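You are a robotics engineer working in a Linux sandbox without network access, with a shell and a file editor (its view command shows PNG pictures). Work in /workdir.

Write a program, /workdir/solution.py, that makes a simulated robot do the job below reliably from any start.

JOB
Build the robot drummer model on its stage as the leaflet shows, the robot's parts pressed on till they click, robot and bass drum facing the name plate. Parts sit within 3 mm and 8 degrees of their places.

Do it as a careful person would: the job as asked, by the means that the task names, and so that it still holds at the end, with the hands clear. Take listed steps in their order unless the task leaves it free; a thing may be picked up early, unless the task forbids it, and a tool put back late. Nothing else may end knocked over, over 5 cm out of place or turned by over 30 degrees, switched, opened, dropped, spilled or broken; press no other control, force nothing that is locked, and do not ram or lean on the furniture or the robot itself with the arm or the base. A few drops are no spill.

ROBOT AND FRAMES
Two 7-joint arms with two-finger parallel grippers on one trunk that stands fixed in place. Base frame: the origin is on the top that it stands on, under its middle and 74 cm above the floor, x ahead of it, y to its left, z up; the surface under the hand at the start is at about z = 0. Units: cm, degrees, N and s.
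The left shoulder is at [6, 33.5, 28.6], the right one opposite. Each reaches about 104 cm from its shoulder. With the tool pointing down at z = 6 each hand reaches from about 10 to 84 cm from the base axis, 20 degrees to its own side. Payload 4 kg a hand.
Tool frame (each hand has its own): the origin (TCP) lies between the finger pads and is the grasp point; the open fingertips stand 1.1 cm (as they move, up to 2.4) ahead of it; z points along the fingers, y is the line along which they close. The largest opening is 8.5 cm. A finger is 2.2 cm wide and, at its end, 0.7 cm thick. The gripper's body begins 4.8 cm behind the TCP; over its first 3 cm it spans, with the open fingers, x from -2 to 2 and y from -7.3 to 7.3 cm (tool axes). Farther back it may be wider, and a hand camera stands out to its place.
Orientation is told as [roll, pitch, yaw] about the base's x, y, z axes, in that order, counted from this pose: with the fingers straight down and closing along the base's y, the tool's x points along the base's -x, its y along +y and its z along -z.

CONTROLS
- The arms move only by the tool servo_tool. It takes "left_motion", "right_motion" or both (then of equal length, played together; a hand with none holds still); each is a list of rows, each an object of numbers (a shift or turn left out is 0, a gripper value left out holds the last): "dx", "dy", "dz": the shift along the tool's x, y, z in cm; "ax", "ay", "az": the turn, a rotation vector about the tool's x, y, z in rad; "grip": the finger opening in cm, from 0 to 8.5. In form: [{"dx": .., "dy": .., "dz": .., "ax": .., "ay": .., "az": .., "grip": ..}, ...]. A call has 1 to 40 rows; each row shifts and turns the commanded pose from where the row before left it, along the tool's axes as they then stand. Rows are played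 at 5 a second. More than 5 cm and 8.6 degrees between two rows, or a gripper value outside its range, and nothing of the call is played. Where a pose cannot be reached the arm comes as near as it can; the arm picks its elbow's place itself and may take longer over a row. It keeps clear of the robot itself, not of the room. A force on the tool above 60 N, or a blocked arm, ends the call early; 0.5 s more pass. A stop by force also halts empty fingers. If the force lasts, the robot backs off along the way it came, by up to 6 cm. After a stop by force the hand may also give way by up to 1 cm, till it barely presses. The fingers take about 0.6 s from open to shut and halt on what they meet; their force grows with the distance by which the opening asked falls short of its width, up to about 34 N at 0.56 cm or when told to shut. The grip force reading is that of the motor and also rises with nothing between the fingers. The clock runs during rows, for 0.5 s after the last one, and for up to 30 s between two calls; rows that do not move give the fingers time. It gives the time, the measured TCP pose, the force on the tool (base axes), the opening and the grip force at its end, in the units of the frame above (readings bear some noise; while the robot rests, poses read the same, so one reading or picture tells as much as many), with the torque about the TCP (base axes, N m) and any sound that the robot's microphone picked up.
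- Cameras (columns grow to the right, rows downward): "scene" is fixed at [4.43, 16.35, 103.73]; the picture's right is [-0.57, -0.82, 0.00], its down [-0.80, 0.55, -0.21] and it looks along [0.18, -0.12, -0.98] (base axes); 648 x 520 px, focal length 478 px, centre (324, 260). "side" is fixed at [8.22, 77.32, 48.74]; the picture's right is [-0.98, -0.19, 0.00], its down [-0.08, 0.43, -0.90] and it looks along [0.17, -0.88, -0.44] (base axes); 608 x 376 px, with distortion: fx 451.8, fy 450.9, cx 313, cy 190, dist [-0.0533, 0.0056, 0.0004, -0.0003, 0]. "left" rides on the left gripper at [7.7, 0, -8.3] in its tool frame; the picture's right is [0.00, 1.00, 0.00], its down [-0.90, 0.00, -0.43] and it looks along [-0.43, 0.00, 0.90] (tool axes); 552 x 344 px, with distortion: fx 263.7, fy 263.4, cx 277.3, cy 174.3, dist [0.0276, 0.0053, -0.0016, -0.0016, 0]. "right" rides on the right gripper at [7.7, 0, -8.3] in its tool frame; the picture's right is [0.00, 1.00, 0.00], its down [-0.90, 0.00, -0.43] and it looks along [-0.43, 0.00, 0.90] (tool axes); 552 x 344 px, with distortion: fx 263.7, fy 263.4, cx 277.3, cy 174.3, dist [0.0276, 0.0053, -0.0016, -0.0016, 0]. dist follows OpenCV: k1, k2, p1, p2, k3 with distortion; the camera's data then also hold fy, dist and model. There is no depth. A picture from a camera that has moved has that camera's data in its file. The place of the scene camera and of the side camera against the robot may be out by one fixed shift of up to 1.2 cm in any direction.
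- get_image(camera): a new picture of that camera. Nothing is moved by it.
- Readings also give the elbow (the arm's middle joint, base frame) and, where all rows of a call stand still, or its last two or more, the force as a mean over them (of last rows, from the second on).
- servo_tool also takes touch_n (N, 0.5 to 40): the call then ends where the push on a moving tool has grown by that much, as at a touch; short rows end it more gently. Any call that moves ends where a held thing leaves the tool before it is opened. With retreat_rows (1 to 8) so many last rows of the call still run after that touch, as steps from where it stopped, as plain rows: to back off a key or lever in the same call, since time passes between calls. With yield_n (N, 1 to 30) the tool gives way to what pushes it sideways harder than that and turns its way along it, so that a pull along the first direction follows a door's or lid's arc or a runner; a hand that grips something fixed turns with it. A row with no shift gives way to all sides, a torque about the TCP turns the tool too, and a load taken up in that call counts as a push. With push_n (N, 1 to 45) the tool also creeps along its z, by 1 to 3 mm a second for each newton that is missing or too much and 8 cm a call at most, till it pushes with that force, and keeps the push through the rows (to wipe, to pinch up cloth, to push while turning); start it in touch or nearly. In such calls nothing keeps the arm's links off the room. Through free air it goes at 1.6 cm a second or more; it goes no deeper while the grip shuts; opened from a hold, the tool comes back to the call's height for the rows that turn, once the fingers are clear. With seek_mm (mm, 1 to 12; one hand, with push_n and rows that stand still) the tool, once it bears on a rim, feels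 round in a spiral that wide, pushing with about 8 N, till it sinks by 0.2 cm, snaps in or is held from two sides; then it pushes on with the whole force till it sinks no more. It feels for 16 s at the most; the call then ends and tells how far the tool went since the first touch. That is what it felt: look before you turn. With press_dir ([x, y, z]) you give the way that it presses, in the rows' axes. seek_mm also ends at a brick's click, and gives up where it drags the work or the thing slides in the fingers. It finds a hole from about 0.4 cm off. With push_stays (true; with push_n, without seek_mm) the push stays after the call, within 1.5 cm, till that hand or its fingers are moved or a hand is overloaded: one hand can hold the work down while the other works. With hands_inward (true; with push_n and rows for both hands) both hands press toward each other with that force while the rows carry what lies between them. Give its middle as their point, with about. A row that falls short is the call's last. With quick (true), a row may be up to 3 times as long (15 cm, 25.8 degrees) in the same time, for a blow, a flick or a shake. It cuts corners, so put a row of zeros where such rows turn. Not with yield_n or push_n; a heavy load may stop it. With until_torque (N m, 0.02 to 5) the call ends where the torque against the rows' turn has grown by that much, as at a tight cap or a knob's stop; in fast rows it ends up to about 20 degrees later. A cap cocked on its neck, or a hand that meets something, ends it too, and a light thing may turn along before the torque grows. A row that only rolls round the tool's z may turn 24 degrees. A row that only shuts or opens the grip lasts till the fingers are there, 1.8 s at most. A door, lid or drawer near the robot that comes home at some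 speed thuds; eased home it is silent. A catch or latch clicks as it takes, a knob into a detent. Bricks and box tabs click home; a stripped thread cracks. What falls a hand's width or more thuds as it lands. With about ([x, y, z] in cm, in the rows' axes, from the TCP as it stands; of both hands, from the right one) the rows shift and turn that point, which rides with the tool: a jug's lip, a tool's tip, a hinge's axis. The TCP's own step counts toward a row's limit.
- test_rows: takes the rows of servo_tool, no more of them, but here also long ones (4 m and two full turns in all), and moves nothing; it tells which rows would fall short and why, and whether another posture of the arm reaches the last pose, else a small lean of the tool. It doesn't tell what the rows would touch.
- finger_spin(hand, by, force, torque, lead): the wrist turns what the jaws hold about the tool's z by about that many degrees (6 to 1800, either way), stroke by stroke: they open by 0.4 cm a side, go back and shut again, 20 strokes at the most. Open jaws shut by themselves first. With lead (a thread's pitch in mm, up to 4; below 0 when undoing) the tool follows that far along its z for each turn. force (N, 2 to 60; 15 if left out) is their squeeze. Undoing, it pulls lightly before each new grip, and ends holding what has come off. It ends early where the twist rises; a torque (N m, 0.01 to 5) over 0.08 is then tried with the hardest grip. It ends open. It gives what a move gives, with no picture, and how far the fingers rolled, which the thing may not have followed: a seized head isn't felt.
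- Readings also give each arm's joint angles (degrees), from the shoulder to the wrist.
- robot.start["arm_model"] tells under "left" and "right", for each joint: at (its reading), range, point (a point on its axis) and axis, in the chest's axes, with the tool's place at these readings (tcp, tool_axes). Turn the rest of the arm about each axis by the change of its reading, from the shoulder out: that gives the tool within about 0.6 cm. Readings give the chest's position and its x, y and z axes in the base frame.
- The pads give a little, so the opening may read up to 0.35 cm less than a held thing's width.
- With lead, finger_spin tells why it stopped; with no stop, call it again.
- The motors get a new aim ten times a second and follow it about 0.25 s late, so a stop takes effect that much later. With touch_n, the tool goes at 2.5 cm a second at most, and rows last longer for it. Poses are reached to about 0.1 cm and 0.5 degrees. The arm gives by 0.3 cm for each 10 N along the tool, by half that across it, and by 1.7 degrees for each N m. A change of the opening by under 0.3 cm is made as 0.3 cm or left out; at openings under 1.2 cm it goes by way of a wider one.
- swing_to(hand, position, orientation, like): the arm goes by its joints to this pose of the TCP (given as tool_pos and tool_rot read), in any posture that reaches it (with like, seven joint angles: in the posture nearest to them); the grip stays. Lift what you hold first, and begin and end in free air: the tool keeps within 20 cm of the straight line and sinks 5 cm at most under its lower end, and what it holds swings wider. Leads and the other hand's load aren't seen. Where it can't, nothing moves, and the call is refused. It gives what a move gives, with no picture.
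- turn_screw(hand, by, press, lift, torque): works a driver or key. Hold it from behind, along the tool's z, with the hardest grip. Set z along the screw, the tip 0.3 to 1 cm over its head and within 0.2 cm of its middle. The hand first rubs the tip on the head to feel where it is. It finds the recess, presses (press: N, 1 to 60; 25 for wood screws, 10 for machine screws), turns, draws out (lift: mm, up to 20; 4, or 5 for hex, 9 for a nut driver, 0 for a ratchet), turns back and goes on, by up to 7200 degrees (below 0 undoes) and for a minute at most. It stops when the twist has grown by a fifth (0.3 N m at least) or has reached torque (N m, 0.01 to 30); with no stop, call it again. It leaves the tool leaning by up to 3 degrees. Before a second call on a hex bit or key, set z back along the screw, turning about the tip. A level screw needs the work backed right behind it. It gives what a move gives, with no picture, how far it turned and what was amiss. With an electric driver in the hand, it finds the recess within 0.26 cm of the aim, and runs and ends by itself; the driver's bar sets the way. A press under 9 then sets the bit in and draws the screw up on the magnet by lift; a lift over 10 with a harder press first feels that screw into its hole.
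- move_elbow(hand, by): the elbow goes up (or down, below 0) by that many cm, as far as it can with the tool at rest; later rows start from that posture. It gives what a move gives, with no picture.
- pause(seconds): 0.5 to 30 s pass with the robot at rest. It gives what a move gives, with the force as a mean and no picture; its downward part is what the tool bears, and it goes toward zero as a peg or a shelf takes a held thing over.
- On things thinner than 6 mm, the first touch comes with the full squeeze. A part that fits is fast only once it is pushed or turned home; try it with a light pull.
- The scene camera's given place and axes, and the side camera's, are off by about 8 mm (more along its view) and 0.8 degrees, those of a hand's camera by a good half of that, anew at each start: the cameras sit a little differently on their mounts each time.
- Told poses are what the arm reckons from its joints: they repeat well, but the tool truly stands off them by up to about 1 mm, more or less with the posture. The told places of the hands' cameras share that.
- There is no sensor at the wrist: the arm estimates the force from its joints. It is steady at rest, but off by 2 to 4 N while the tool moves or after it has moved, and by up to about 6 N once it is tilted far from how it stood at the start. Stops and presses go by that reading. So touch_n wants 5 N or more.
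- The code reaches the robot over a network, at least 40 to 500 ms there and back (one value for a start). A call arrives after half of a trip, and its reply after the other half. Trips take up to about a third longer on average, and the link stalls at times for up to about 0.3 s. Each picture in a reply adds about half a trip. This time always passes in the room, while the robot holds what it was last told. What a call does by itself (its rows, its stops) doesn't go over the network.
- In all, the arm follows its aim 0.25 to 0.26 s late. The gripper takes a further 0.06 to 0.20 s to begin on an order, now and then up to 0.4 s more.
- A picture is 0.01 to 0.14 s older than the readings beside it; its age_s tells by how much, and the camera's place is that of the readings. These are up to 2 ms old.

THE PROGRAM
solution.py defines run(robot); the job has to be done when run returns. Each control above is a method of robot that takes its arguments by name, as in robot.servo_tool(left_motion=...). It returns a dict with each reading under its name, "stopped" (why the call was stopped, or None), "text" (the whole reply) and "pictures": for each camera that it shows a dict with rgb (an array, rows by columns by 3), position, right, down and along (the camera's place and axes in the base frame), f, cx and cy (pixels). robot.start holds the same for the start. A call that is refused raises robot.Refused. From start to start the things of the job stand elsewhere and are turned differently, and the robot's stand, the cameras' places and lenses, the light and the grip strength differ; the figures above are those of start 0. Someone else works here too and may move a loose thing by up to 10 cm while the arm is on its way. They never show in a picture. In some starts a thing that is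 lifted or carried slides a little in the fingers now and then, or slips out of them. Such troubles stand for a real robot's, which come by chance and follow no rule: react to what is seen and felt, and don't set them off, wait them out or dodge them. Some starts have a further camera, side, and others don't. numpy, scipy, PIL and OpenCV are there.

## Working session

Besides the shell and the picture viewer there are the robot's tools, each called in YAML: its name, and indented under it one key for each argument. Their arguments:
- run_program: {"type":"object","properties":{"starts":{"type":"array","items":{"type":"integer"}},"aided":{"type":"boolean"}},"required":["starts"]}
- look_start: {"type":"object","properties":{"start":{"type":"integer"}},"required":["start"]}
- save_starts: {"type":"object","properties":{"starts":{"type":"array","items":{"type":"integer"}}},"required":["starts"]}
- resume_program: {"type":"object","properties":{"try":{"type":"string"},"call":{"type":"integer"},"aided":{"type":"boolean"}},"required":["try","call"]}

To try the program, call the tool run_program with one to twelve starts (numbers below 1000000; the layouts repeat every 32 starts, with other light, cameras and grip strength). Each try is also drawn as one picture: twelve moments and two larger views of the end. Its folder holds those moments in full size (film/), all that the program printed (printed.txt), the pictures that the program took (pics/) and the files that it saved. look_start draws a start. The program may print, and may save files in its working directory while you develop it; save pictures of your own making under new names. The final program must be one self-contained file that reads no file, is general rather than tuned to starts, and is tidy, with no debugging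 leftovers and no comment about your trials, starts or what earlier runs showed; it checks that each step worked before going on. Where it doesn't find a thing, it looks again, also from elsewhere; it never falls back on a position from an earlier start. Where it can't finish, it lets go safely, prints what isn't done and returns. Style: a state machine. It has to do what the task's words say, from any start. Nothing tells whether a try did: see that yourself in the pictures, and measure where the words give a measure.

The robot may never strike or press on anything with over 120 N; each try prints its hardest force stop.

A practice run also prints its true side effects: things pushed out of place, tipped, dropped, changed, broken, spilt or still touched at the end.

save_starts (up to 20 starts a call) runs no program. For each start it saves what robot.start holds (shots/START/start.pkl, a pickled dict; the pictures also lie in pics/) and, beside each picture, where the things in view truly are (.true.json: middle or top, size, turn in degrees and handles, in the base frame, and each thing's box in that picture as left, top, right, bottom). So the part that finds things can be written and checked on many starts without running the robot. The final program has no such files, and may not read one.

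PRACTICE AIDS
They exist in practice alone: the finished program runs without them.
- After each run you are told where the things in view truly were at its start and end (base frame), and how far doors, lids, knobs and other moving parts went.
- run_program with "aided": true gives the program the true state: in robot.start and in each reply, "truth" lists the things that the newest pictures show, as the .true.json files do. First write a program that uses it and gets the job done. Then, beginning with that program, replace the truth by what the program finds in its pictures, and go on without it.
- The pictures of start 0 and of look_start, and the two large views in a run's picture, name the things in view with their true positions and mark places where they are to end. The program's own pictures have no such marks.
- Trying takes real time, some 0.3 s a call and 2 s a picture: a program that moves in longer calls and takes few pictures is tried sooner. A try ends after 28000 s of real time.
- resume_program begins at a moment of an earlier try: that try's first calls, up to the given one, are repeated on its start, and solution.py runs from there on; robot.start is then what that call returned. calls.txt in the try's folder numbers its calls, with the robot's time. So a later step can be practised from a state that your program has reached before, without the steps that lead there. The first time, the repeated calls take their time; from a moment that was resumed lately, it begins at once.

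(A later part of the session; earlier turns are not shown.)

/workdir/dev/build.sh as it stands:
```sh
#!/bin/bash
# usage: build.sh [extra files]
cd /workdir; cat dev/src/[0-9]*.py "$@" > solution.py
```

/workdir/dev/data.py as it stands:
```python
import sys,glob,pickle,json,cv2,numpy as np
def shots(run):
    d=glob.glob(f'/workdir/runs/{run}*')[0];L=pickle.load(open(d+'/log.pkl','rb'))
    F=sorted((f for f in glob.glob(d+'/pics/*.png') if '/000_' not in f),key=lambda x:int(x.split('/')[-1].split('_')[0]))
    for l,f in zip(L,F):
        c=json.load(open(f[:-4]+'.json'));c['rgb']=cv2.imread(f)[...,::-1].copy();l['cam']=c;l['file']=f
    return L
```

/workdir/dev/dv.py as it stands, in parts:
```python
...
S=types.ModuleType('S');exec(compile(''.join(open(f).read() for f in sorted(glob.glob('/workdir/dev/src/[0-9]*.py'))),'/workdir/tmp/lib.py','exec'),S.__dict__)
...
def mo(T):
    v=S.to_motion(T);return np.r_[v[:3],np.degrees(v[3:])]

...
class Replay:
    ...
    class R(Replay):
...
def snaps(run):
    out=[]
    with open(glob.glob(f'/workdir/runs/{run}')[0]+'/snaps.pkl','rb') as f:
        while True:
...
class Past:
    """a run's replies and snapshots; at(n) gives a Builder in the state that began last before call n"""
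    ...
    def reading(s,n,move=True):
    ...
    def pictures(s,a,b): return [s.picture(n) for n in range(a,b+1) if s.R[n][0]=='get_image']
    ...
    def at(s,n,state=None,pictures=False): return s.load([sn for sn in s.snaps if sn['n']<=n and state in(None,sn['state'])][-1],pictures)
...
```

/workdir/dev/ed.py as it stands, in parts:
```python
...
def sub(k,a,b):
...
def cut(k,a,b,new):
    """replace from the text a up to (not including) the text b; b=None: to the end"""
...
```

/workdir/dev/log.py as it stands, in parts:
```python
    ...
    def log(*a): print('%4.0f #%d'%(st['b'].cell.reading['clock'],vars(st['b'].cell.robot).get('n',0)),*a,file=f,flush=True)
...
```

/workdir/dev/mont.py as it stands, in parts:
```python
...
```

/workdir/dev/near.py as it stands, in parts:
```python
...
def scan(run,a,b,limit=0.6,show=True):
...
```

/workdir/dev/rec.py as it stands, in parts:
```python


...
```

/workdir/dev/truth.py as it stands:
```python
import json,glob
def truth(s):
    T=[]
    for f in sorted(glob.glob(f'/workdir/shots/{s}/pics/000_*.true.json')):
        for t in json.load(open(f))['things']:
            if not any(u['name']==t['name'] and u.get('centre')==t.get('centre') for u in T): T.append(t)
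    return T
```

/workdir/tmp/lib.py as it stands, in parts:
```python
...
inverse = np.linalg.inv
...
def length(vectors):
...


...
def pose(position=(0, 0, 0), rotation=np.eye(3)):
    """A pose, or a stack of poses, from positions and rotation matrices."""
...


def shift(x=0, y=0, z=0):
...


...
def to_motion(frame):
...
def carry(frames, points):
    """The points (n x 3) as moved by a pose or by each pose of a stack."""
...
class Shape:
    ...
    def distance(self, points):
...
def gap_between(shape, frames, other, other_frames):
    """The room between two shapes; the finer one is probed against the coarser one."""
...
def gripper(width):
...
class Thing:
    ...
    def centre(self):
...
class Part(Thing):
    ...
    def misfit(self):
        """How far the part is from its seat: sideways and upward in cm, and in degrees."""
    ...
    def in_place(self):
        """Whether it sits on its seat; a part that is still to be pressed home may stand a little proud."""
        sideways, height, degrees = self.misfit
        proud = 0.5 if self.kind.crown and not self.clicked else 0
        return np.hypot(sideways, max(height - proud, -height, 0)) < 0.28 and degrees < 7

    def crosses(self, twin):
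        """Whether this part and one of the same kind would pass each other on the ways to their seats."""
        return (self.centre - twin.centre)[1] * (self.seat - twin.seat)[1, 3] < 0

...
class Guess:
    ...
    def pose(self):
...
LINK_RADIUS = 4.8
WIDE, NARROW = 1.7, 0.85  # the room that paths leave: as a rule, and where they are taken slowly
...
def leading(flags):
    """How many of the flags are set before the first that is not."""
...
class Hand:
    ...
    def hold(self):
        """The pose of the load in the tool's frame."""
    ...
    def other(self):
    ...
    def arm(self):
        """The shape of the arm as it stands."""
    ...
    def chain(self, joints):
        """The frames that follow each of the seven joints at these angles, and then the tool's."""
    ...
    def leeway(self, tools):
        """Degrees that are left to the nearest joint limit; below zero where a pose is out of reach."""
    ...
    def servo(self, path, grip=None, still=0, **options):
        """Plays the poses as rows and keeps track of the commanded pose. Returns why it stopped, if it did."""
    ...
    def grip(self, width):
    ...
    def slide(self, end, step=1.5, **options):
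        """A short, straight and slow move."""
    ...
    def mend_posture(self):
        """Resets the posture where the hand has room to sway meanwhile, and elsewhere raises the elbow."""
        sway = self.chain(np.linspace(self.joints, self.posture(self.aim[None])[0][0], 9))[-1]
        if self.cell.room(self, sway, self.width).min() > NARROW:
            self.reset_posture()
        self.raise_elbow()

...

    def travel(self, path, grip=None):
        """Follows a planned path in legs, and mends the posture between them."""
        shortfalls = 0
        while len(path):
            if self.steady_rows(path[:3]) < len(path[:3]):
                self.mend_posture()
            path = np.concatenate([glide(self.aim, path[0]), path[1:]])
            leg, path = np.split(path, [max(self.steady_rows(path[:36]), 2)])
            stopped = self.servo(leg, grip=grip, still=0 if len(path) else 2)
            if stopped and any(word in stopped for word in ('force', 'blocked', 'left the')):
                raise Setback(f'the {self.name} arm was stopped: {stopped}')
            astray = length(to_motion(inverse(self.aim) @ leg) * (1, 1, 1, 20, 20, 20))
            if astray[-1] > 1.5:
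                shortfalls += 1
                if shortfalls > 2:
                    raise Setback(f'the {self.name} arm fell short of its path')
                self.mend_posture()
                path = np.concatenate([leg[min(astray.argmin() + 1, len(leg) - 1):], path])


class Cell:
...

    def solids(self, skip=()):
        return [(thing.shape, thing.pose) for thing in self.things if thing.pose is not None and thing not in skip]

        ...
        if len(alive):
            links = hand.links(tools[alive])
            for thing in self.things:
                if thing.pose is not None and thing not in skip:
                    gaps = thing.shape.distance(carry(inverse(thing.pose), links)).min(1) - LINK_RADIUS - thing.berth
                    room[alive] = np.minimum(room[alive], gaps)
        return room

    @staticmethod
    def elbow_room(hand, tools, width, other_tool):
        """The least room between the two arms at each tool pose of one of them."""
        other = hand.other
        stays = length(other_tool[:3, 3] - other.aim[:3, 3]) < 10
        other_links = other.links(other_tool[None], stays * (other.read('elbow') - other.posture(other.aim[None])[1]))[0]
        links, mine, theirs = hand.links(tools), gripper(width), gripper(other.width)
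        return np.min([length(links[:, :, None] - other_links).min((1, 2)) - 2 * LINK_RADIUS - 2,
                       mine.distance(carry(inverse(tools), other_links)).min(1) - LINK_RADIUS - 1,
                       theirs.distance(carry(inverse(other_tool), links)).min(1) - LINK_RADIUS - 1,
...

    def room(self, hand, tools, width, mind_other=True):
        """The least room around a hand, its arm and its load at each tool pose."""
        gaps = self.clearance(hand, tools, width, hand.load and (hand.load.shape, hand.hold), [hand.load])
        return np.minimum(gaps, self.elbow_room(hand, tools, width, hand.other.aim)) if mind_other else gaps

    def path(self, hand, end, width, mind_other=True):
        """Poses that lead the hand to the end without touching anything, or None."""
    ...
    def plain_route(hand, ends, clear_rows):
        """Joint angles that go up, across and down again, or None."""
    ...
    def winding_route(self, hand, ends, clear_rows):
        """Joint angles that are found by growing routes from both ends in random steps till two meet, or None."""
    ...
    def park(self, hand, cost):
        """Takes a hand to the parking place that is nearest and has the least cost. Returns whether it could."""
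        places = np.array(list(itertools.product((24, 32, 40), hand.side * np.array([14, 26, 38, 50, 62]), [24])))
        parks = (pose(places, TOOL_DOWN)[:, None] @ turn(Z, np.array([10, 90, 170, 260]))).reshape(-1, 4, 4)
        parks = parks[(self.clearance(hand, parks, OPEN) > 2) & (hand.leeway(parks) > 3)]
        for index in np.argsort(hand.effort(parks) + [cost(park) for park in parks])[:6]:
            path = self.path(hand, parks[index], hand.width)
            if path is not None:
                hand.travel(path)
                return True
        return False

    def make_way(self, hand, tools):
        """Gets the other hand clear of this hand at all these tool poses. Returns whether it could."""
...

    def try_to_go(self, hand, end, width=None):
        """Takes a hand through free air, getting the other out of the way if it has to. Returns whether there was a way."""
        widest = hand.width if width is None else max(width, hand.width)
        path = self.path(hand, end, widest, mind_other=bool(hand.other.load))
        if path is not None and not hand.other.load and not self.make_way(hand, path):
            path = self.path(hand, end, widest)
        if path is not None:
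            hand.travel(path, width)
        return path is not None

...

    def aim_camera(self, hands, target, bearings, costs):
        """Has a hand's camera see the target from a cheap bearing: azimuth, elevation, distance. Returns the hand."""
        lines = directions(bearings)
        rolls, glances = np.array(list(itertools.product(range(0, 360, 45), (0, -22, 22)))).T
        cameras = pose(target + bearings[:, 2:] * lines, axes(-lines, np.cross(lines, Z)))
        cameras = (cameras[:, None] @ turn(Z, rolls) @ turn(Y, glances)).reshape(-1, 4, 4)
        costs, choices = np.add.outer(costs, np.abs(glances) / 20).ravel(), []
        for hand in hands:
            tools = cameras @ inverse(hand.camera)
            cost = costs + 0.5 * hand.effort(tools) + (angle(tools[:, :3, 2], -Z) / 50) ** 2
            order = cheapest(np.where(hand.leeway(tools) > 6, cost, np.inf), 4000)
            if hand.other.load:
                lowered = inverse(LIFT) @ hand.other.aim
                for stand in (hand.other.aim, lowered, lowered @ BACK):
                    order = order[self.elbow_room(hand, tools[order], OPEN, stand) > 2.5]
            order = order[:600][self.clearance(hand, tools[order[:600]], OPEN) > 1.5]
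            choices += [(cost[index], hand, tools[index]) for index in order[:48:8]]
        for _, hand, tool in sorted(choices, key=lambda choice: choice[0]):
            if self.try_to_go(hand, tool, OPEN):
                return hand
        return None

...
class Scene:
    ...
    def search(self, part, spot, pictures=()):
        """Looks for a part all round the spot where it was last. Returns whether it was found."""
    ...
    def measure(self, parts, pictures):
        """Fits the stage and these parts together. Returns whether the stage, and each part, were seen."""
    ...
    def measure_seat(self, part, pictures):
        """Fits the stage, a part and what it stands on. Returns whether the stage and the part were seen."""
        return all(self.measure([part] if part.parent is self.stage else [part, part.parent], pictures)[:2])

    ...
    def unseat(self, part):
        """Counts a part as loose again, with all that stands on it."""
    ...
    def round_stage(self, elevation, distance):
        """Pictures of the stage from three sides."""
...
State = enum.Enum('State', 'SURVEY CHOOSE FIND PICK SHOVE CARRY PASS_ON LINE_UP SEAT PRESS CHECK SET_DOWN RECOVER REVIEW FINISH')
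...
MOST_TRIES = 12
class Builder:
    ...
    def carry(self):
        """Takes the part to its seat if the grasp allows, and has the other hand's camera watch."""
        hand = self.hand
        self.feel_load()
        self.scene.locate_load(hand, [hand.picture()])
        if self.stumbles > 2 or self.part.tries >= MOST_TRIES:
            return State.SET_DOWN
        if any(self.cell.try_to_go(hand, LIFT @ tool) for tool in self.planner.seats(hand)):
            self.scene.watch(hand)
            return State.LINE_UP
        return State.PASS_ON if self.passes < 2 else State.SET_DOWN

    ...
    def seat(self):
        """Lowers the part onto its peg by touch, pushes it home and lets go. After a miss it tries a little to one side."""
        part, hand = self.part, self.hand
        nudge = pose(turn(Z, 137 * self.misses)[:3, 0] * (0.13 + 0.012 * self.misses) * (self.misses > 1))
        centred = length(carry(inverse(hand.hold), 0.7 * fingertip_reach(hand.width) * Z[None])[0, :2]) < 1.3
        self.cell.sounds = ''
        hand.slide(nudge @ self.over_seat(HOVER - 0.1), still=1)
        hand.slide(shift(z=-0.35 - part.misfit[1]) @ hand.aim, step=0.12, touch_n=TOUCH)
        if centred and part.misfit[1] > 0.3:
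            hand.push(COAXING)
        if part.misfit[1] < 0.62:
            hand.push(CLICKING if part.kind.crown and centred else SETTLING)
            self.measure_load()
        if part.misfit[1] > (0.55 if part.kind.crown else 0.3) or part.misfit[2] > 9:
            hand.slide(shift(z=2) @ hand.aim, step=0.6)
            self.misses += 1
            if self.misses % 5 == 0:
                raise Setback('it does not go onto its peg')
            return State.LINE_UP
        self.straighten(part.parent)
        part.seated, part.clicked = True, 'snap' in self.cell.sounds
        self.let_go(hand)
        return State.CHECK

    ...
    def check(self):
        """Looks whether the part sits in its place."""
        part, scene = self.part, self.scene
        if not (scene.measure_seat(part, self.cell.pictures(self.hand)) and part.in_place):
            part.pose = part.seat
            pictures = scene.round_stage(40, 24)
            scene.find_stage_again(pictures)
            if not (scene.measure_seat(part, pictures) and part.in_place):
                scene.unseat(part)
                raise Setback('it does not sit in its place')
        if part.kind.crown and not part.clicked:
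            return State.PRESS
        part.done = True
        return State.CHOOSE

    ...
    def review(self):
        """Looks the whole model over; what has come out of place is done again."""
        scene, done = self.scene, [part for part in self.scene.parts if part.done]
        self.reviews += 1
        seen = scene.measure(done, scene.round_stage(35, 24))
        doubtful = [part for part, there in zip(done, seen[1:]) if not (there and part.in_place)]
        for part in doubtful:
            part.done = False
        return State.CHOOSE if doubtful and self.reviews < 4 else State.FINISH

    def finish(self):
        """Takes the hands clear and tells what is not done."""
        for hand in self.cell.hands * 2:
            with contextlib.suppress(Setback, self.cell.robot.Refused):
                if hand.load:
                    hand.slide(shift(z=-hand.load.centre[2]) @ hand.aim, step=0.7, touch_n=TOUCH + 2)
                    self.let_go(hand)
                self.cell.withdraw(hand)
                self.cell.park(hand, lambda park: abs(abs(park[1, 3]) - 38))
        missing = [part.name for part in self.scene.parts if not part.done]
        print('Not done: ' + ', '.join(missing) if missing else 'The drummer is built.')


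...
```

```bash
cd /workdir; cat > tmp/s.py <<'EOF'
from dv import *
last=None
for sn in snaps('026_start16'):
    T=sn['things'][2]['pose']
    if T is None: continue
    if last is None or np.abs(mo(S.inverse(last)@T)).max()>1: print(sn['n'],'%.0f'%sn['clock'],sn['state'],mo(T))
    last=T
EOF
dev/py tmp/s.py; python3 dev/sm.py '026_start16' | tail -8
cat > tmp/s2.py <<'EOF'
import sys; sys.path.insert(0,'/workdir/dev')
from near import *
for run in sys.argv[1:]:
    scan(run,60,2000,0.35)
EOF
(dev/py tmp/s2.py 026_start10 026_start12 026_start17 > tmp/n1.txt &  dev/py tmp/s2.py 026_start18 026_start16 024_start21 > tmp/n2.txt; wait); cat tmp/n1.txt tmp/n2.txt | awk -F'|' '{split($1,a," "); print}' | python3 -c "
import sys,re
for l in sys.stdin:
    m=re.search(r'min (\S+) at row \S+ ends (\S+) (\S+)',l)
    if m and float(m[1])<min(float(m[2]),float(m[3]))-0.15: print(l.strip()[4:190])
"
```

```text
46 91 CHOOSE [ 37.33  -2.53   0.9   -0.01   0.   -89.94]
471 941 CHOOSE [  38.28   -9.42    0.9    -0.     -0.   -106.15]
 698 #352 large tom: f P(l 4.06/4.00 t30) c L.. S h-0.06 p8>-0.08 k
 734 #376 small tom: f P(r 2.92/3.00 t1) c L.. S h-0.01 p8>-0.03 k
 788 #405 large cymstand: f P !! the fingers met something on the way#414  fi P(l 1.17/1.20 t15) c L.. S h0.00 p8>-0.02 k
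 891 #453 small cymstand: f P !! it is not where it was#458  fiii P(r 1.21/1.20 t15) c L.. S h0.03 p8>0.03 k
1001 #500 large cym: f P(l 1.29/1.30 t16) c L.. S p8>-0.08 k
1052 #526 small cym: f P(r 1.29/1.30 t15) c L.. S h-0.08 p8>-0.09 k
1096 #551 : REVIEW FINISH
1130 #564 2 110.320: END
start17 #257 right snare drum | left arm min 0.31 at row 22.5/25 ends 23.30 0.57 [ 34.69 -10.07  12.5 ] w 4.4>4.4 rows: [1.15 0.52 0.46 0.57]
start18 #503 right small cymbal's stand | small cymbal's stand min -0.20 at row 1.8/5 ends 2.07 0.65 [ 44.56 -19.72  12.97] w 2.7>2.7 rows: [ 2.07  0.48 -0.02  0.57]
start16 #411 left large cymbal's stand | large cymbal's stand min -0.02 at row 8.0/11 ends 3.91 0.75 [49.95  1.05 13.88] w 2.7>2.9 rows: [ 0.7  -0.02  0.58  0.75]
start16 #427 left large cymbal's stand | large cymbal's stand min 0.11 at row 10.0/14 ends 5.32 0.61 [48.22  2.27 13.55] w 2.7>2.7 rows: [1.26 0.11 0.18 0.55]
start16 #456 right small cymbal's stand | torso min 0.04 at row 35.0/36 ends 9.00 0.23 [42.09 -2.93 15.24] w 8.5>2.8 rows: [0.29 0.04 0.23]
start16 #457 right small cymbal's stand | small cymbal's stand min 0.30 at row 19.5/22 ends 7.54 0.65 [ 47.23 -18.04  12.68] w 2.8>2.7 rows: [1.75 0.6  0.5  0.65]
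start16 #476 right small cymbal's stand | head min -0.23 at row 14.0/36 ends 4.34 3.32 [ 47.11 -11.22  14.32] w 8.5>2.8 rows: [ 0.29 -0.23  0.19  0.7 ]
start16 #477 right small cymbal's stand | small cymbal's stand min -0.40 at row 8.2/15 ends 3.33 0.73 [ 43.65 -23.47  12.69] w 2.8>2.8 rows: [-0.4  -0.37 -0.39 -0.12]
start21 #496 right large cymbal | small cymbal's stand min 0.31 at row 2.8/31 ends 0.68 6.33 [ 32.58 -16.54  14.37] w 2.8>8.5 rows: [0.7  0.48 3.1  2.87]
```

```bash
cd /workdir; python3 - <<'EOF'
import glob,re,collections
import numpy as np
D=collections.defaultdict(list)
for f in sorted(glob.glob('runs/02[3-6]*/log.txt')):
    st=part=None
    for l in open(f):
        m=re.match(r'\s*\d+ #(\d+) ([A-Z_]+) (.*?) ?(left|right)?$',l.rstrip())
        if m: st,part=m[2],m[3]
        m=re.search(r'#(\d+)\s+measure (\d) \[([\d. ]+)\]',l)
        if m and st in('LINE_UP','SEAT','CHECK'):
            v=[float(x) for x in m[3].split()]
            if len(v)==3 and v[0]>.22: D[(part,st!='CHECK')].append((v[2],f[5:16]+'#'+m[1]))
for k in sorted(D):
    v=sorted(D[k]);print(k,len(v),'med %.2f'%v[len(v)//2][0],v[:5])
EOF
sed -n 60,150p dev/src/10_base.py
```

```text
('head', False) 18 med 0.54 [(0.35, '023_start8/#219'), (0.42, '024_start13#223'), (0.43, '025_start9/#158'), (0.47, '023_start2/#239'), (0.48, '026_start17#246')]
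('head', True) 54 med 0.57 [(0.34, '023_start8/#215'), (0.43, '023_start8/#209'), (0.46, '024_start13#219'), (0.47, '023_start8/#205'), (0.47, '025_start9/#154')]
('large cymbal', False) 21 med 0.39 [(0.04, '026_start14#538'), (0.05, '026_start14#445'), (0.05, '026_start14#548'), (0.09, '026_start14#437'), (0.31, '024_start21#511')]
('large cymbal', True) 57 med 0.40 [(0.05, '026_start14#534'), (0.07, '026_start14#525'), (0.07, '026_start14#529'), (0.08, '026_start14#424'), (0.08, '026_start14#428')]
('large tom', False) 18 med 0.61 [(0.48, '024_start9/#741'), (0.49, '026_start14#318'), (0.56, '026_start18#427'), (0.57, '023_start9/#495'), (0.59, '023_start8/#329')]
('large tom', True) 73 med 0.59 [(0.47, '024_start9/#732'), (0.47, '024_start9/#737'), (0.51, '024_start9/#728'), (0.52, '023_start9/#491'), (0.52, '026_start14#309')]
('left arm', False) 30 med 0.58 [(0.44, '026_start18#283'), (0.51, '025_start9/#76'), (0.53, '026_start16#226'), (0.54, '026_start12#213'), (0.54, '026_start17#204')]
('left arm', True) 53 med 0.54 [(0.46, '025_start9/#72'), (0.47, '026_start12#201'), (0.5, '024_start13#169'), (0.5, '024_start13#174'), (0.5, '026_start12#183')]
('right arm', False) 34 med 0.61 [(0.53, '026_start18#199'), (0.53, '026_start18#211'), (0.56, '026_start17#178'), (0.57, '024_start21#158'), (0.57, '026_start17#170')]
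('right arm', True) 64 med 0.58 [(0.51, '026_start18#195'), (0.52, '026_start18#150'), (0.52, '026_start18#159'), (0.52, '026_start18#177'), (0.53, '026_start18#168')]
('small cymbal', False) 18 med 0.42 [(0.31, '025_start9/#588'), (0.34, '024_start21#536'), (0.34, '026_start12#504'), (0.37, '026_start17#495'), (0.37, '026_start18#578')]
('small cymbal', True) 54 med 0.42 [(0.33, '024_start21#532'), (0.35, '025_start9/#584'), (0.35, '026_start12#500'), (0.35, '026_start18#574'), (0.36, '026_start12#495')]
('small tom', False) 18 med 0.57 [(0.36, '023_start8/#354'), (0.4, '024_start21#431'), (0.43, '026_start12#396'), (0.45, '024_start13#362'), (0.5, '026_start18#463')]
('small tom', True) 71 med 0.59 [(0.32, '023_start8/#345'), (0.38, '023_start8/#341'), (0.38, '023_start8/#350'), (0.38, '024_start21#417'), (0.38, '024_start21#421')]
('torso', False) 17 med 0.59 [(0.53, '024_start11#112'), (0.53, '024_start21#114'), (0.54, '023_start21#114'), (0.55, '024_start9/#132'), (0.56, '023_start5/#111')]
('torso', True) 51 med 0.60 [(0.53, '024_start9/#128'), (0.54, '023_start21#110'), (0.54, '024_start11#103'), (0.54, '024_start21#110'), (0.54, '024_start9/#123')]


def to_motion(frame):
    return np.concatenate([frame[..., :3, 3], Rotation.from_matrix(frame[..., :3, :3]).as_rotvec()], -1)


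def axes(z, x_hint):
    """The rotation with this z axis whose x axis is nearest to the hint."""
    z = unit(z)
    y = unit(np.cross(z, x_hint))
    return np.stack(np.broadcast_arrays(np.cross(y, z), y, z), -1)


def carry(frames, points):
    """The points (n x 3) as moved by a pose or by each pose of a stack."""
    return points @ np.swapaxes(frames[..., :3, :3], -1, -2) + frames[..., None, :3, 3]


def angle(a, b):
    """Degrees between unit vectors."""
    return np.degrees(np.arccos(np.clip(np.sum(a * b, -1), -1, 1)))


def all_round(count):
    """Evenly spread directions."""
    z = (2 * np.arange(count) + 1) / count - 1
    azimuth = np.arange(count) * np.pi * (3 - 5 ** 0.5)
    return np.c_[np.sqrt(1 - z * z) * np.cos(azimuth), np.sqrt(1 - z * z) * np.sin(azimuth), z]


# --------------------------------------------------------------------------------------------- solids

GREEN, BROWN, BLUE, RED, YELLOW, CREAM, GREY, DARK, STEEL, SHINE, PANEL = range(11)
PIXEL = 1 / 264  # about the angle that a hand camera's pixel spans
SIGHT_LINES = all_round(200)
CUBE_TURNS = pose(rotation=Rotation.create_group('O').as_matrix())


class Piece:
    """A convex solid of one colour: the hull of its points, and a coarser hull for distances and rays."""

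    def __init__(self, colour, points, corners=None):
        self.colour = colour
        self.points = np.asarray(points, float)
        self.corners = self.points if corners is None else np.asarray(corners, float)
        normals = unit(np.unique(ConvexHull(self.corners).equations[:, :3].round(4) + 0.0, axis=0))
        self.planes = np.c_[normals, -(self.points @ normals.T).max(0)]
        self.face_axes = axes(-normals, (0.6, 0.64, 0.48))


def block(colour, x, y, z, rounding=0.0, place=EYE):
    """A box between the given bounds."""
    corners = np.array(list(itertools.product(x, y, z)), float)
    points = corners
    if rounding:
        bulge = unit([c for c in itertools.product(range(4), repeat=3) if sum(c) == 3]) - 1
        points = (corners[:, None] + np.sign(corners - corners.mean(0))[:, None] * rounding * bulge).reshape(-1, 3)
    return Piece(colour, carry(place, points), carry(place, corners))


def rod(colour, start, end, radius, end_radius=None):
    """A cylinder or a cone between two points."""
    a = np.arange(36) * np.pi / 18
    ring = np.c_[np.cos(a), np.sin(a)] @ axes(np.subtract(end, start), (0.6, 0.64, 0.48))[:, :2].T
    points = np.vstack([start + radius * ring, end + (end_radius or radius) * ring])
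    return Piece(colour, points, points[::3])


def disc(colour, radius, z, top_radius=None, at=(0, 0)):
    """An upright cylinder or cone between two heights."""
    return rod(colour, (*at, z[0]), (*at, z[1]), radius, top_radius)


def mirrored(*pieces, flip=(-1, 1, 1)):
    return [*pieces, *(Piece(p.colour, p.points * flip, p.corners * flip) for p in pieces)]


class Shape:
    """A union of pieces."""

    def __init__(self, *pieces):
        self.pieces = pieces
        self.colours = np.array([p.colour for p in pieces])
        self.planes = np.vstack([p.planes for p in pieces]).astype(np.float32)
        bounds = np.cumsum([0] + [len(p.planes) for p in pieces])
        self.spans = [slice(a, b) for a, b in zip(bounds, bounds[1:])]
        self.corners = np.vstack([p.corners for p in pieces])
        self.centre = (self.corners.min(0) + self.corners.max(0)) / 2
        self.radius = length(self.corners - self.centre).max()

    def distances(self, points):
```

```bash
cd /workdir; cat dev/ed.py; cat > tmp/e.py <<'EOF'
from ed import *
cut(40,"    def solids(self, skip=()):","    @staticmethod\n    def elbow_room",'''    def present(self, skip=()):
        return [thing for thing in self.things if thing.pose is not None and thing not in skip]

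    def solids(self, skip=()):
        return [(thing.shape, thing.pose) for thing in self.present(skip)]

    @staticmethod
    def gap(thing, tools, links, width, load):
        """The room between a thing and a hand with its arm's links, at each tool pose. load is a shape and its hold."""
        gaps = [gap_between(gripper(width), tools, thing.shape, thing.pose),
                thing.shape.distance(carry(inverse(thing.pose), links)).min(1) - LINK_RADIUS]
        if load:
            gaps.append(gap_between(load[0], tools @ load[1], thing.shape, thing.pose))
        return np.min(gaps, 0) - thing.berth

    def clearance(self, hand, tools, width, load=None, skip=()):
        """The least room between a hand with its arm and the things, at each tool pose."""
        room, links = np.where(hand.leeway(tools) > -4, np.inf, -np.inf), hand.links(tools)
        for thing in self.present(skip):
            alive = np.flatnonzero(room > -0.5)
            if len(alive):
                room[alive] = np.minimum(room[alive], self.gap(thing, tools[alive], links[alive], width, load))
        return room

''')
cut(40,"    def room(self, hand, tools, width, mind_other=True):","    @staticmethod\n    def plain_route",'''    def rooms(self, hand, tools, width, mind_other=True):
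        """At each tool pose (columns), the room that a hand has to each thing, to its joints' limits and to the other arm."""
        load, links = hand.load and (hand.load.shape, hand.hold), hand.links(tools)
        rooms = [self.gap(thing, tools, links, width, load) for thing in self.present([hand.load])]
        rooms.append(2 * hand.leeway(tools) + 9)
        if mind_other:
            rooms.append(self.elbow_room(hand, tools, width, hand.other.aim))
        return np.array(rooms)

    def room(self, hand, tools):
        """The least room around a hand, its arm and its load at each tool pose."""
        return self.rooms(hand, tools, hand.width).min(0)

    def path(self, hand, end, mind_other=True):
        """Poses that lead the hand to the end without touching anything, with a rest at each corner, or None."""
        def clear_rows(start, stop, margin):
            rows = hand.rows(start, stop, margin / WIDE)
            tools = hand.chain(np.linspace(start, stop, 3 * len(rows) + 1)[1:])[-1]
            offsets = to_motion((inverse(ends)[:, None] @ tools).reshape(-1, 4, 4)).reshape(2, -1, 6)
            away = np.maximum(length(offsets * (1, 1, 1, 15, 15, 15)) - 4, 0)
            wanted = np.minimum((at_ends[..., None] + 0.1 * away).min(1), margin) - 0.15
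            is_clear = (self.rooms(hand, tools, hand.width, mind_other) > wanted).all(0)
            count = leading(is_clear & (tools[:, 2, 3] > ends[:, 2, 3].min() - 3)) // 3
            return rows[:count], count == len(rows)

        ends = np.array([hand.aim, end])
        at_ends = self.rooms(hand, ends, hand.width, mind_other)
        if at_ends[:, 1].min() < 0:
            return None
        at_ends = np.minimum(at_ends, np.maximum(at_ends.min(0), 0.7))
        route = self.plain_route(hand, ends, clear_rows)
        route = self.winding_route(hand, ends, clear_rows) if route is None else route
        if route is None:
            return None
        path = np.concatenate([ends[:1], hand.chain(route)[-1, :-1], ends[1:]])
        corners = length(np.diff(path[:, :3, 3], 2, axis=0)) > 1.8
        return np.repeat(path, np.r_[0, 1 + corners, 1], 0)

''')
sub(40,"path = self.path(hand, parks[index], hand.width)","path = self.path(hand, parks[index])")
cut(40,"    def try_to_go(self, hand, end, width=None):","    def aim_camera",'''    def set_opening(self, hand, width):
        """Brings the empty fingers to this opening, after drawing them back if they need the room."""
        stands = hand.aim @ pose(-np.outer(range(8), Z))
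        rooms = np.min([self.rooms(hand, stands, opening) for opening in np.linspace(hand.width, width, 5)], 0)
        back = np.minimum(rooms, 0.5).sum(0).argmax()
        if back:
            hand.slide(stands[back])
        hand.grip(width)

    def try_to_go(self, hand, end, width=None):
        """Takes a hand through free air, getting the other out of the way if it has to. Returns whether there was a way."""
        if width is not None and abs(width - hand.width) > 0.2:
            self.set_opening(hand, width)
        path = self.path(hand, end, mind_other=bool(hand.other.load))
        if path is not None and not hand.other.load and not self.make_way(hand, path):
            path = self.path(hand, end)
        if path is not None:
            hand.travel(path)
        return path is not None

    def withdraw(self, hand):
        """Backs a hand away from whatever it is close to."""
        hand.aim = hand.tool
        if self.room(hand, hand.aim[None])[0] < 1.5:
            ways = np.array([hand.aim @ shift(z=-5), shift(z=4) @ hand.aim][::-1 if hand.load else 1])
            hand.slide(ways[int(np.diff(self.room(hand, ways))[0] > 2)], step=1)

''')
sub(40,"self.cell.room(self, sway, self.width).min()","self.cell.room(self, sway).min()")
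sub(40,"def travel(self, path, grip=None):","def travel(self, path):")
sub(40,"self.servo(leg, grip=grip, still=0 if len(path) else 2)","self.servo(leg, still=0 if len(path) else 2)")
sub(50,'''Returns whether the stage and the part were seen."""
        return all(self.measure([part] if part.parent is self.stage else [part, part.parent], pictures)[:2])''','''Returns whether they were all seen."""
        return all(self.measure([part] if part.parent is self.stage else [part, part.parent], pictures))''')
sub(70,'''        if self.stumbles > 2 or self.part.tries >= MOST_TRIES:
            return State.SET_DOWN''','''        if self.stumbles > 2 or self.part.tries >= MOST_TRIES:
            if self.part.parent is not self.scene.stage:
                self.part.parent.done = False
            return State.SET_DOWN''')
sub(70,"if part.misfit[1] > (0.55 if part.kind.crown else 0.3) or part.misfit[2] > 9:","if not -0.4 < part.misfit[1] < (0.55 if part.kind.crown else 0.3) or part.misfit[2] > 9:")
EOF
dev/py tmp/e.py; grep -n "\.room(\|\.path(\|travel(" dev/src/*.py
cat > tmp/rv.py <<'EOF'
from dv import *
for run in sys.argv[1:]:
    P=Past(run);sns=[s for s in P.snaps if s['state']=='REVIEW']
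    if not sns: continue
    sn=sns[-1];nxt=[s for s in P.snaps if s['n']>sn['n']][0]
    b=P.load(sn);pics=P.pictures(sn['n']+1,nxt['n']);sc=b.scene;done=[p for p in sc.parts if p.done]
    for p in done: p.done=False
    seen=sc.measure(done,pics);M=np.array([p.misfit for p in done])
    print(run,len(pics),all(seen),all(p.in_place for p in done),'max',np.abs(M).max(0),[done[i].name for i in np.abs(M).argmax(0)])
EOF
dev/py tmp/rv.py 026_start10 026_start12 026_start14 026_start16 026_start17 026_start18 024_start11 024_start13 024_start21 024_start24 024_start25 023_start2 023_start5 023_start8
```

```text
import re,glob
def F(k): return glob.glob(f'/workdir/dev/src/{k}_*.py')[0]
def sub(k,a,b):
    p=F(k);s=open(p).read();assert s.count(a)>=1,(p,a);open(p,'w').write(s.replace(a,b))
def cut(k,a,b,new):
    """replace from the text a up to (not including) the text b; b=None: to the end"""
    p=F(k);s=open(p).read();i=s.index(a);j=len(s) if b is None else s.index(b,i+1);open(p,'w').write(s[:i]+new+s[j:])
def add(k,new): open(F(k),'a').write(new)
dev/src/40_motion.py:197:        if self.cell.room(self, sway).min() > NARROW:
dev/src/40_motion.py:211:    def travel(self, path):
dev/src/40_motion.py:379:            path = self.path(hand, parks[index])
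dev/src/40_motion.py:381:                hand.travel(path)
dev/src/40_motion.py:404:        path = self.path(hand, end, mind_other=bool(hand.other.load))
dev/src/40_motion.py:406:            path = self.path(hand, end)
dev/src/40_motion.py:408:            hand.travel(path)
dev/src/40_motion.py:414:        if self.room(hand, hand.aim[None])[0] < 1.5:
dev/src/40_motion.py:416:            hand.slide(ways[int(np.diff(self.room(hand, ways))[0] > 2)], step=1)
026_start10 3 True True max [0.08 0.08 1.12] ['small tom', 'head', 'small tom']
026_start12 3 True True max [0.09 0.12 1.89] ['large tom', 'head', 'head']
026_start14 3 True True max [0.09 0.13 6.02] ['large tom', "large cymbal's stand", "large cymbal's stand"]
026_start16 3 True True max [0.07 0.2  5.96] ['floor tom', 'head', 'head']
026_start17 3 True True max [0.09 0.09 2.22] ['small tom', 'head', 'head']
026_start18 3 True True max [0.09 0.09 1.47] ['small tom', 'left arm', 'head']
024_start11 3 True True max [0.04 0.13 1.05] ['snare drum', 'left arm', 'head']
024_start13 3 True True max [0.1  0.11 1.83] ['small cymbal', 'left arm', 'head']
024_start21 3 True True max [0.09 0.11 2.24] ['small tom', 'left arm', 'head']
024_start24 3 True True max [0.06 0.09 2.47] ['bass drum', 'left arm', 'bass drum']
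024_start25 3 True True max [0.09 0.11 1.5 ] ['large cymbal', 'left arm', 'head']
023_start2 3 True True max [0.07 0.07 2.28] ['large cymbal', 'small tom', 'bass drum']
023_start5 3 True True max [0.1  0.09 1.69] ['large cymbal', 'left arm', 'head']
023_start8 3 True True max [0.09 0.08 1.46] ['small cymbal', 'right arm', 'head']
```

```bash
cd /workdir; cat > tmp/e.py <<'EOF'
from ed import *
cut(22,"        sideways, height, degrees = self.misfit\n        proud","    def crosses",'''        *sideways, height = carry(inverse(self.seat), self.centre[None])[0] - self.shape.centre
        proud = 0.5 if self.kind.crown and not self.clicked else 0
        return length([*sideways, max(height - proud, -height, 0)]) < 0.3 and self.misfit[2] < 7

''')
sub(22,"Whether it sits on its seat; a part","Whether its middle is where it belongs; a part")
sub(70,'''            if not (scene.measure_seat(part, pictures) and part.in_place):
                scene.unseat(part)''','''            is_seen = scene.measure_seat(part, pictures)
            part.clicked = part.clicked and part.in_place
            if not (is_seen and part.in_place):
                scene.unseat(part)''')
cut(70,"        seen = scene.measure(done, scene.round_stage(35, 24))","    def finish",'''        pictures = scene.round_stage(35, 24)
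        for part in done:
            part.done = False
        for part, is_seen in zip(done, scene.measure(done, pictures)[1:]):
            part.done = is_seen and part.in_place
        return State.FINISH if all(part.done for part in done) or self.reviews > 3 else State.CHOOSE

''')
EOF
dev/py tmp/e.py; grep -n "^def length" -A3 dev/src/10_base.py
cat > tmp/pt.py <<'EOF'
from dv import *
import collections
for run in sys.argv[1:]:
    P=Past(run);K=collections.Counter();T=0;rows0=rows1=0
    n=60
    while n<len(P.R):
        name,k,r=P.R[n];n+=1
        if name!='servo_tool' or not isinstance(r,dict) or 'touch_n' in k or 'push_n' in k: continue
        hn='left' if 'left_motion' in k else 'right';rows=k[hn+'_motion']
        if len(rows)<6: continue
        first=n-1;cnt=len(rows)
        while not(len(rows)>2 and not rows[-1] and not rows[-2]) and n<len(P.R):
            name,k,r2=P.R[n]
            if name=='get_image' or (name=='servo_tool' and (hn+'_motion' not in k or 'touch_n' in k)): break
            n+=1
            if name=='servo_tool': rows=k[hn+'_motion'];cnt+=len(rows);r=r2
        if rows[-1]: continue
        b=P.at(first-1);P.reading(first-1);c=b.cell;hand=[h for h in c.hands if h.name==hn][0]
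        if b.part is not None and hand.width<0.9*r[hn+'_width']+0.5 and False: pass
        c.reading=dict(c.reading);c.reading[hn+'_width']=r[hn+'_width']
        for h in c.hands: h.aim=h.tool
        end=S.pose(r[hn+'_tool_pos'],S.Rotation.from_euler('xyz',r[hn+'_tool_rot'],True).as_matrix()@S.TOOL_DOWN)
        wr=c.winding_route;used=[]
        c.winding_route=lambda *a:(used.append(1),wr(*a))[1]
        t=time.process_time();path=c.path(hand,end,False);t=time.process_time()-t;del c.winding_route
        T+=t;K['none' if path is None else 'winding' if used else 'plain']+=1
        if path is None: print(run,first,hn,b.part and b.part.name,c.rooms(hand,np.array([hand.aim,end]),hand.width,False).min(0),bool(used),'%.1fs'%t)
        else: rows0+=cnt;rows1+=len(path)+2
    print(run,dict(K),'cpu %.0f'%T,'rows',rows0,rows1,flush=True)
EOF
(dev/py tmp/pt.py 026_start14 026_start16 > tmp/n1.txt 2>&1 & dev/py tmp/pt.py 026_start18 024_start21 026_start12 > tmp/n2.txt 2>&1; wait); cat tmp/n1.txt tmp/n2.txt
```

```text
29:def length(vectors):
30-    return np.linalg.norm(vectors, axis=-1)
31-
32-
026_start14 {'winding': 24, 'plain': 150} cpu 13 rows 3580 3818
026_start16 {'winding': 28, 'plain': 54} cpu 9 rows 2227 2360
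026_start18 {'winding': 22, 'plain': 55} cpu 8 rows 2039 2007
024_start21 {'winding': 22, 'plain': 56} cpu 6 rows 1985 2007
026_start12 {'winding': 18, 'plain': 52} cpu 7 rows 1849 1772
```

```bash
cd /workdir; dev/build.sh dev/rec.py dev/log.py; python3 dev/lint.py | grep -v "unused local"
```

```text
unused globals []
long [733, 784, 1453, 1464, 1674, 1698, 1715, 2039, 2042, 2057, 2063, 2085, 2086, 2088, 2089, 2090, 2091, 2092, 2094]
```

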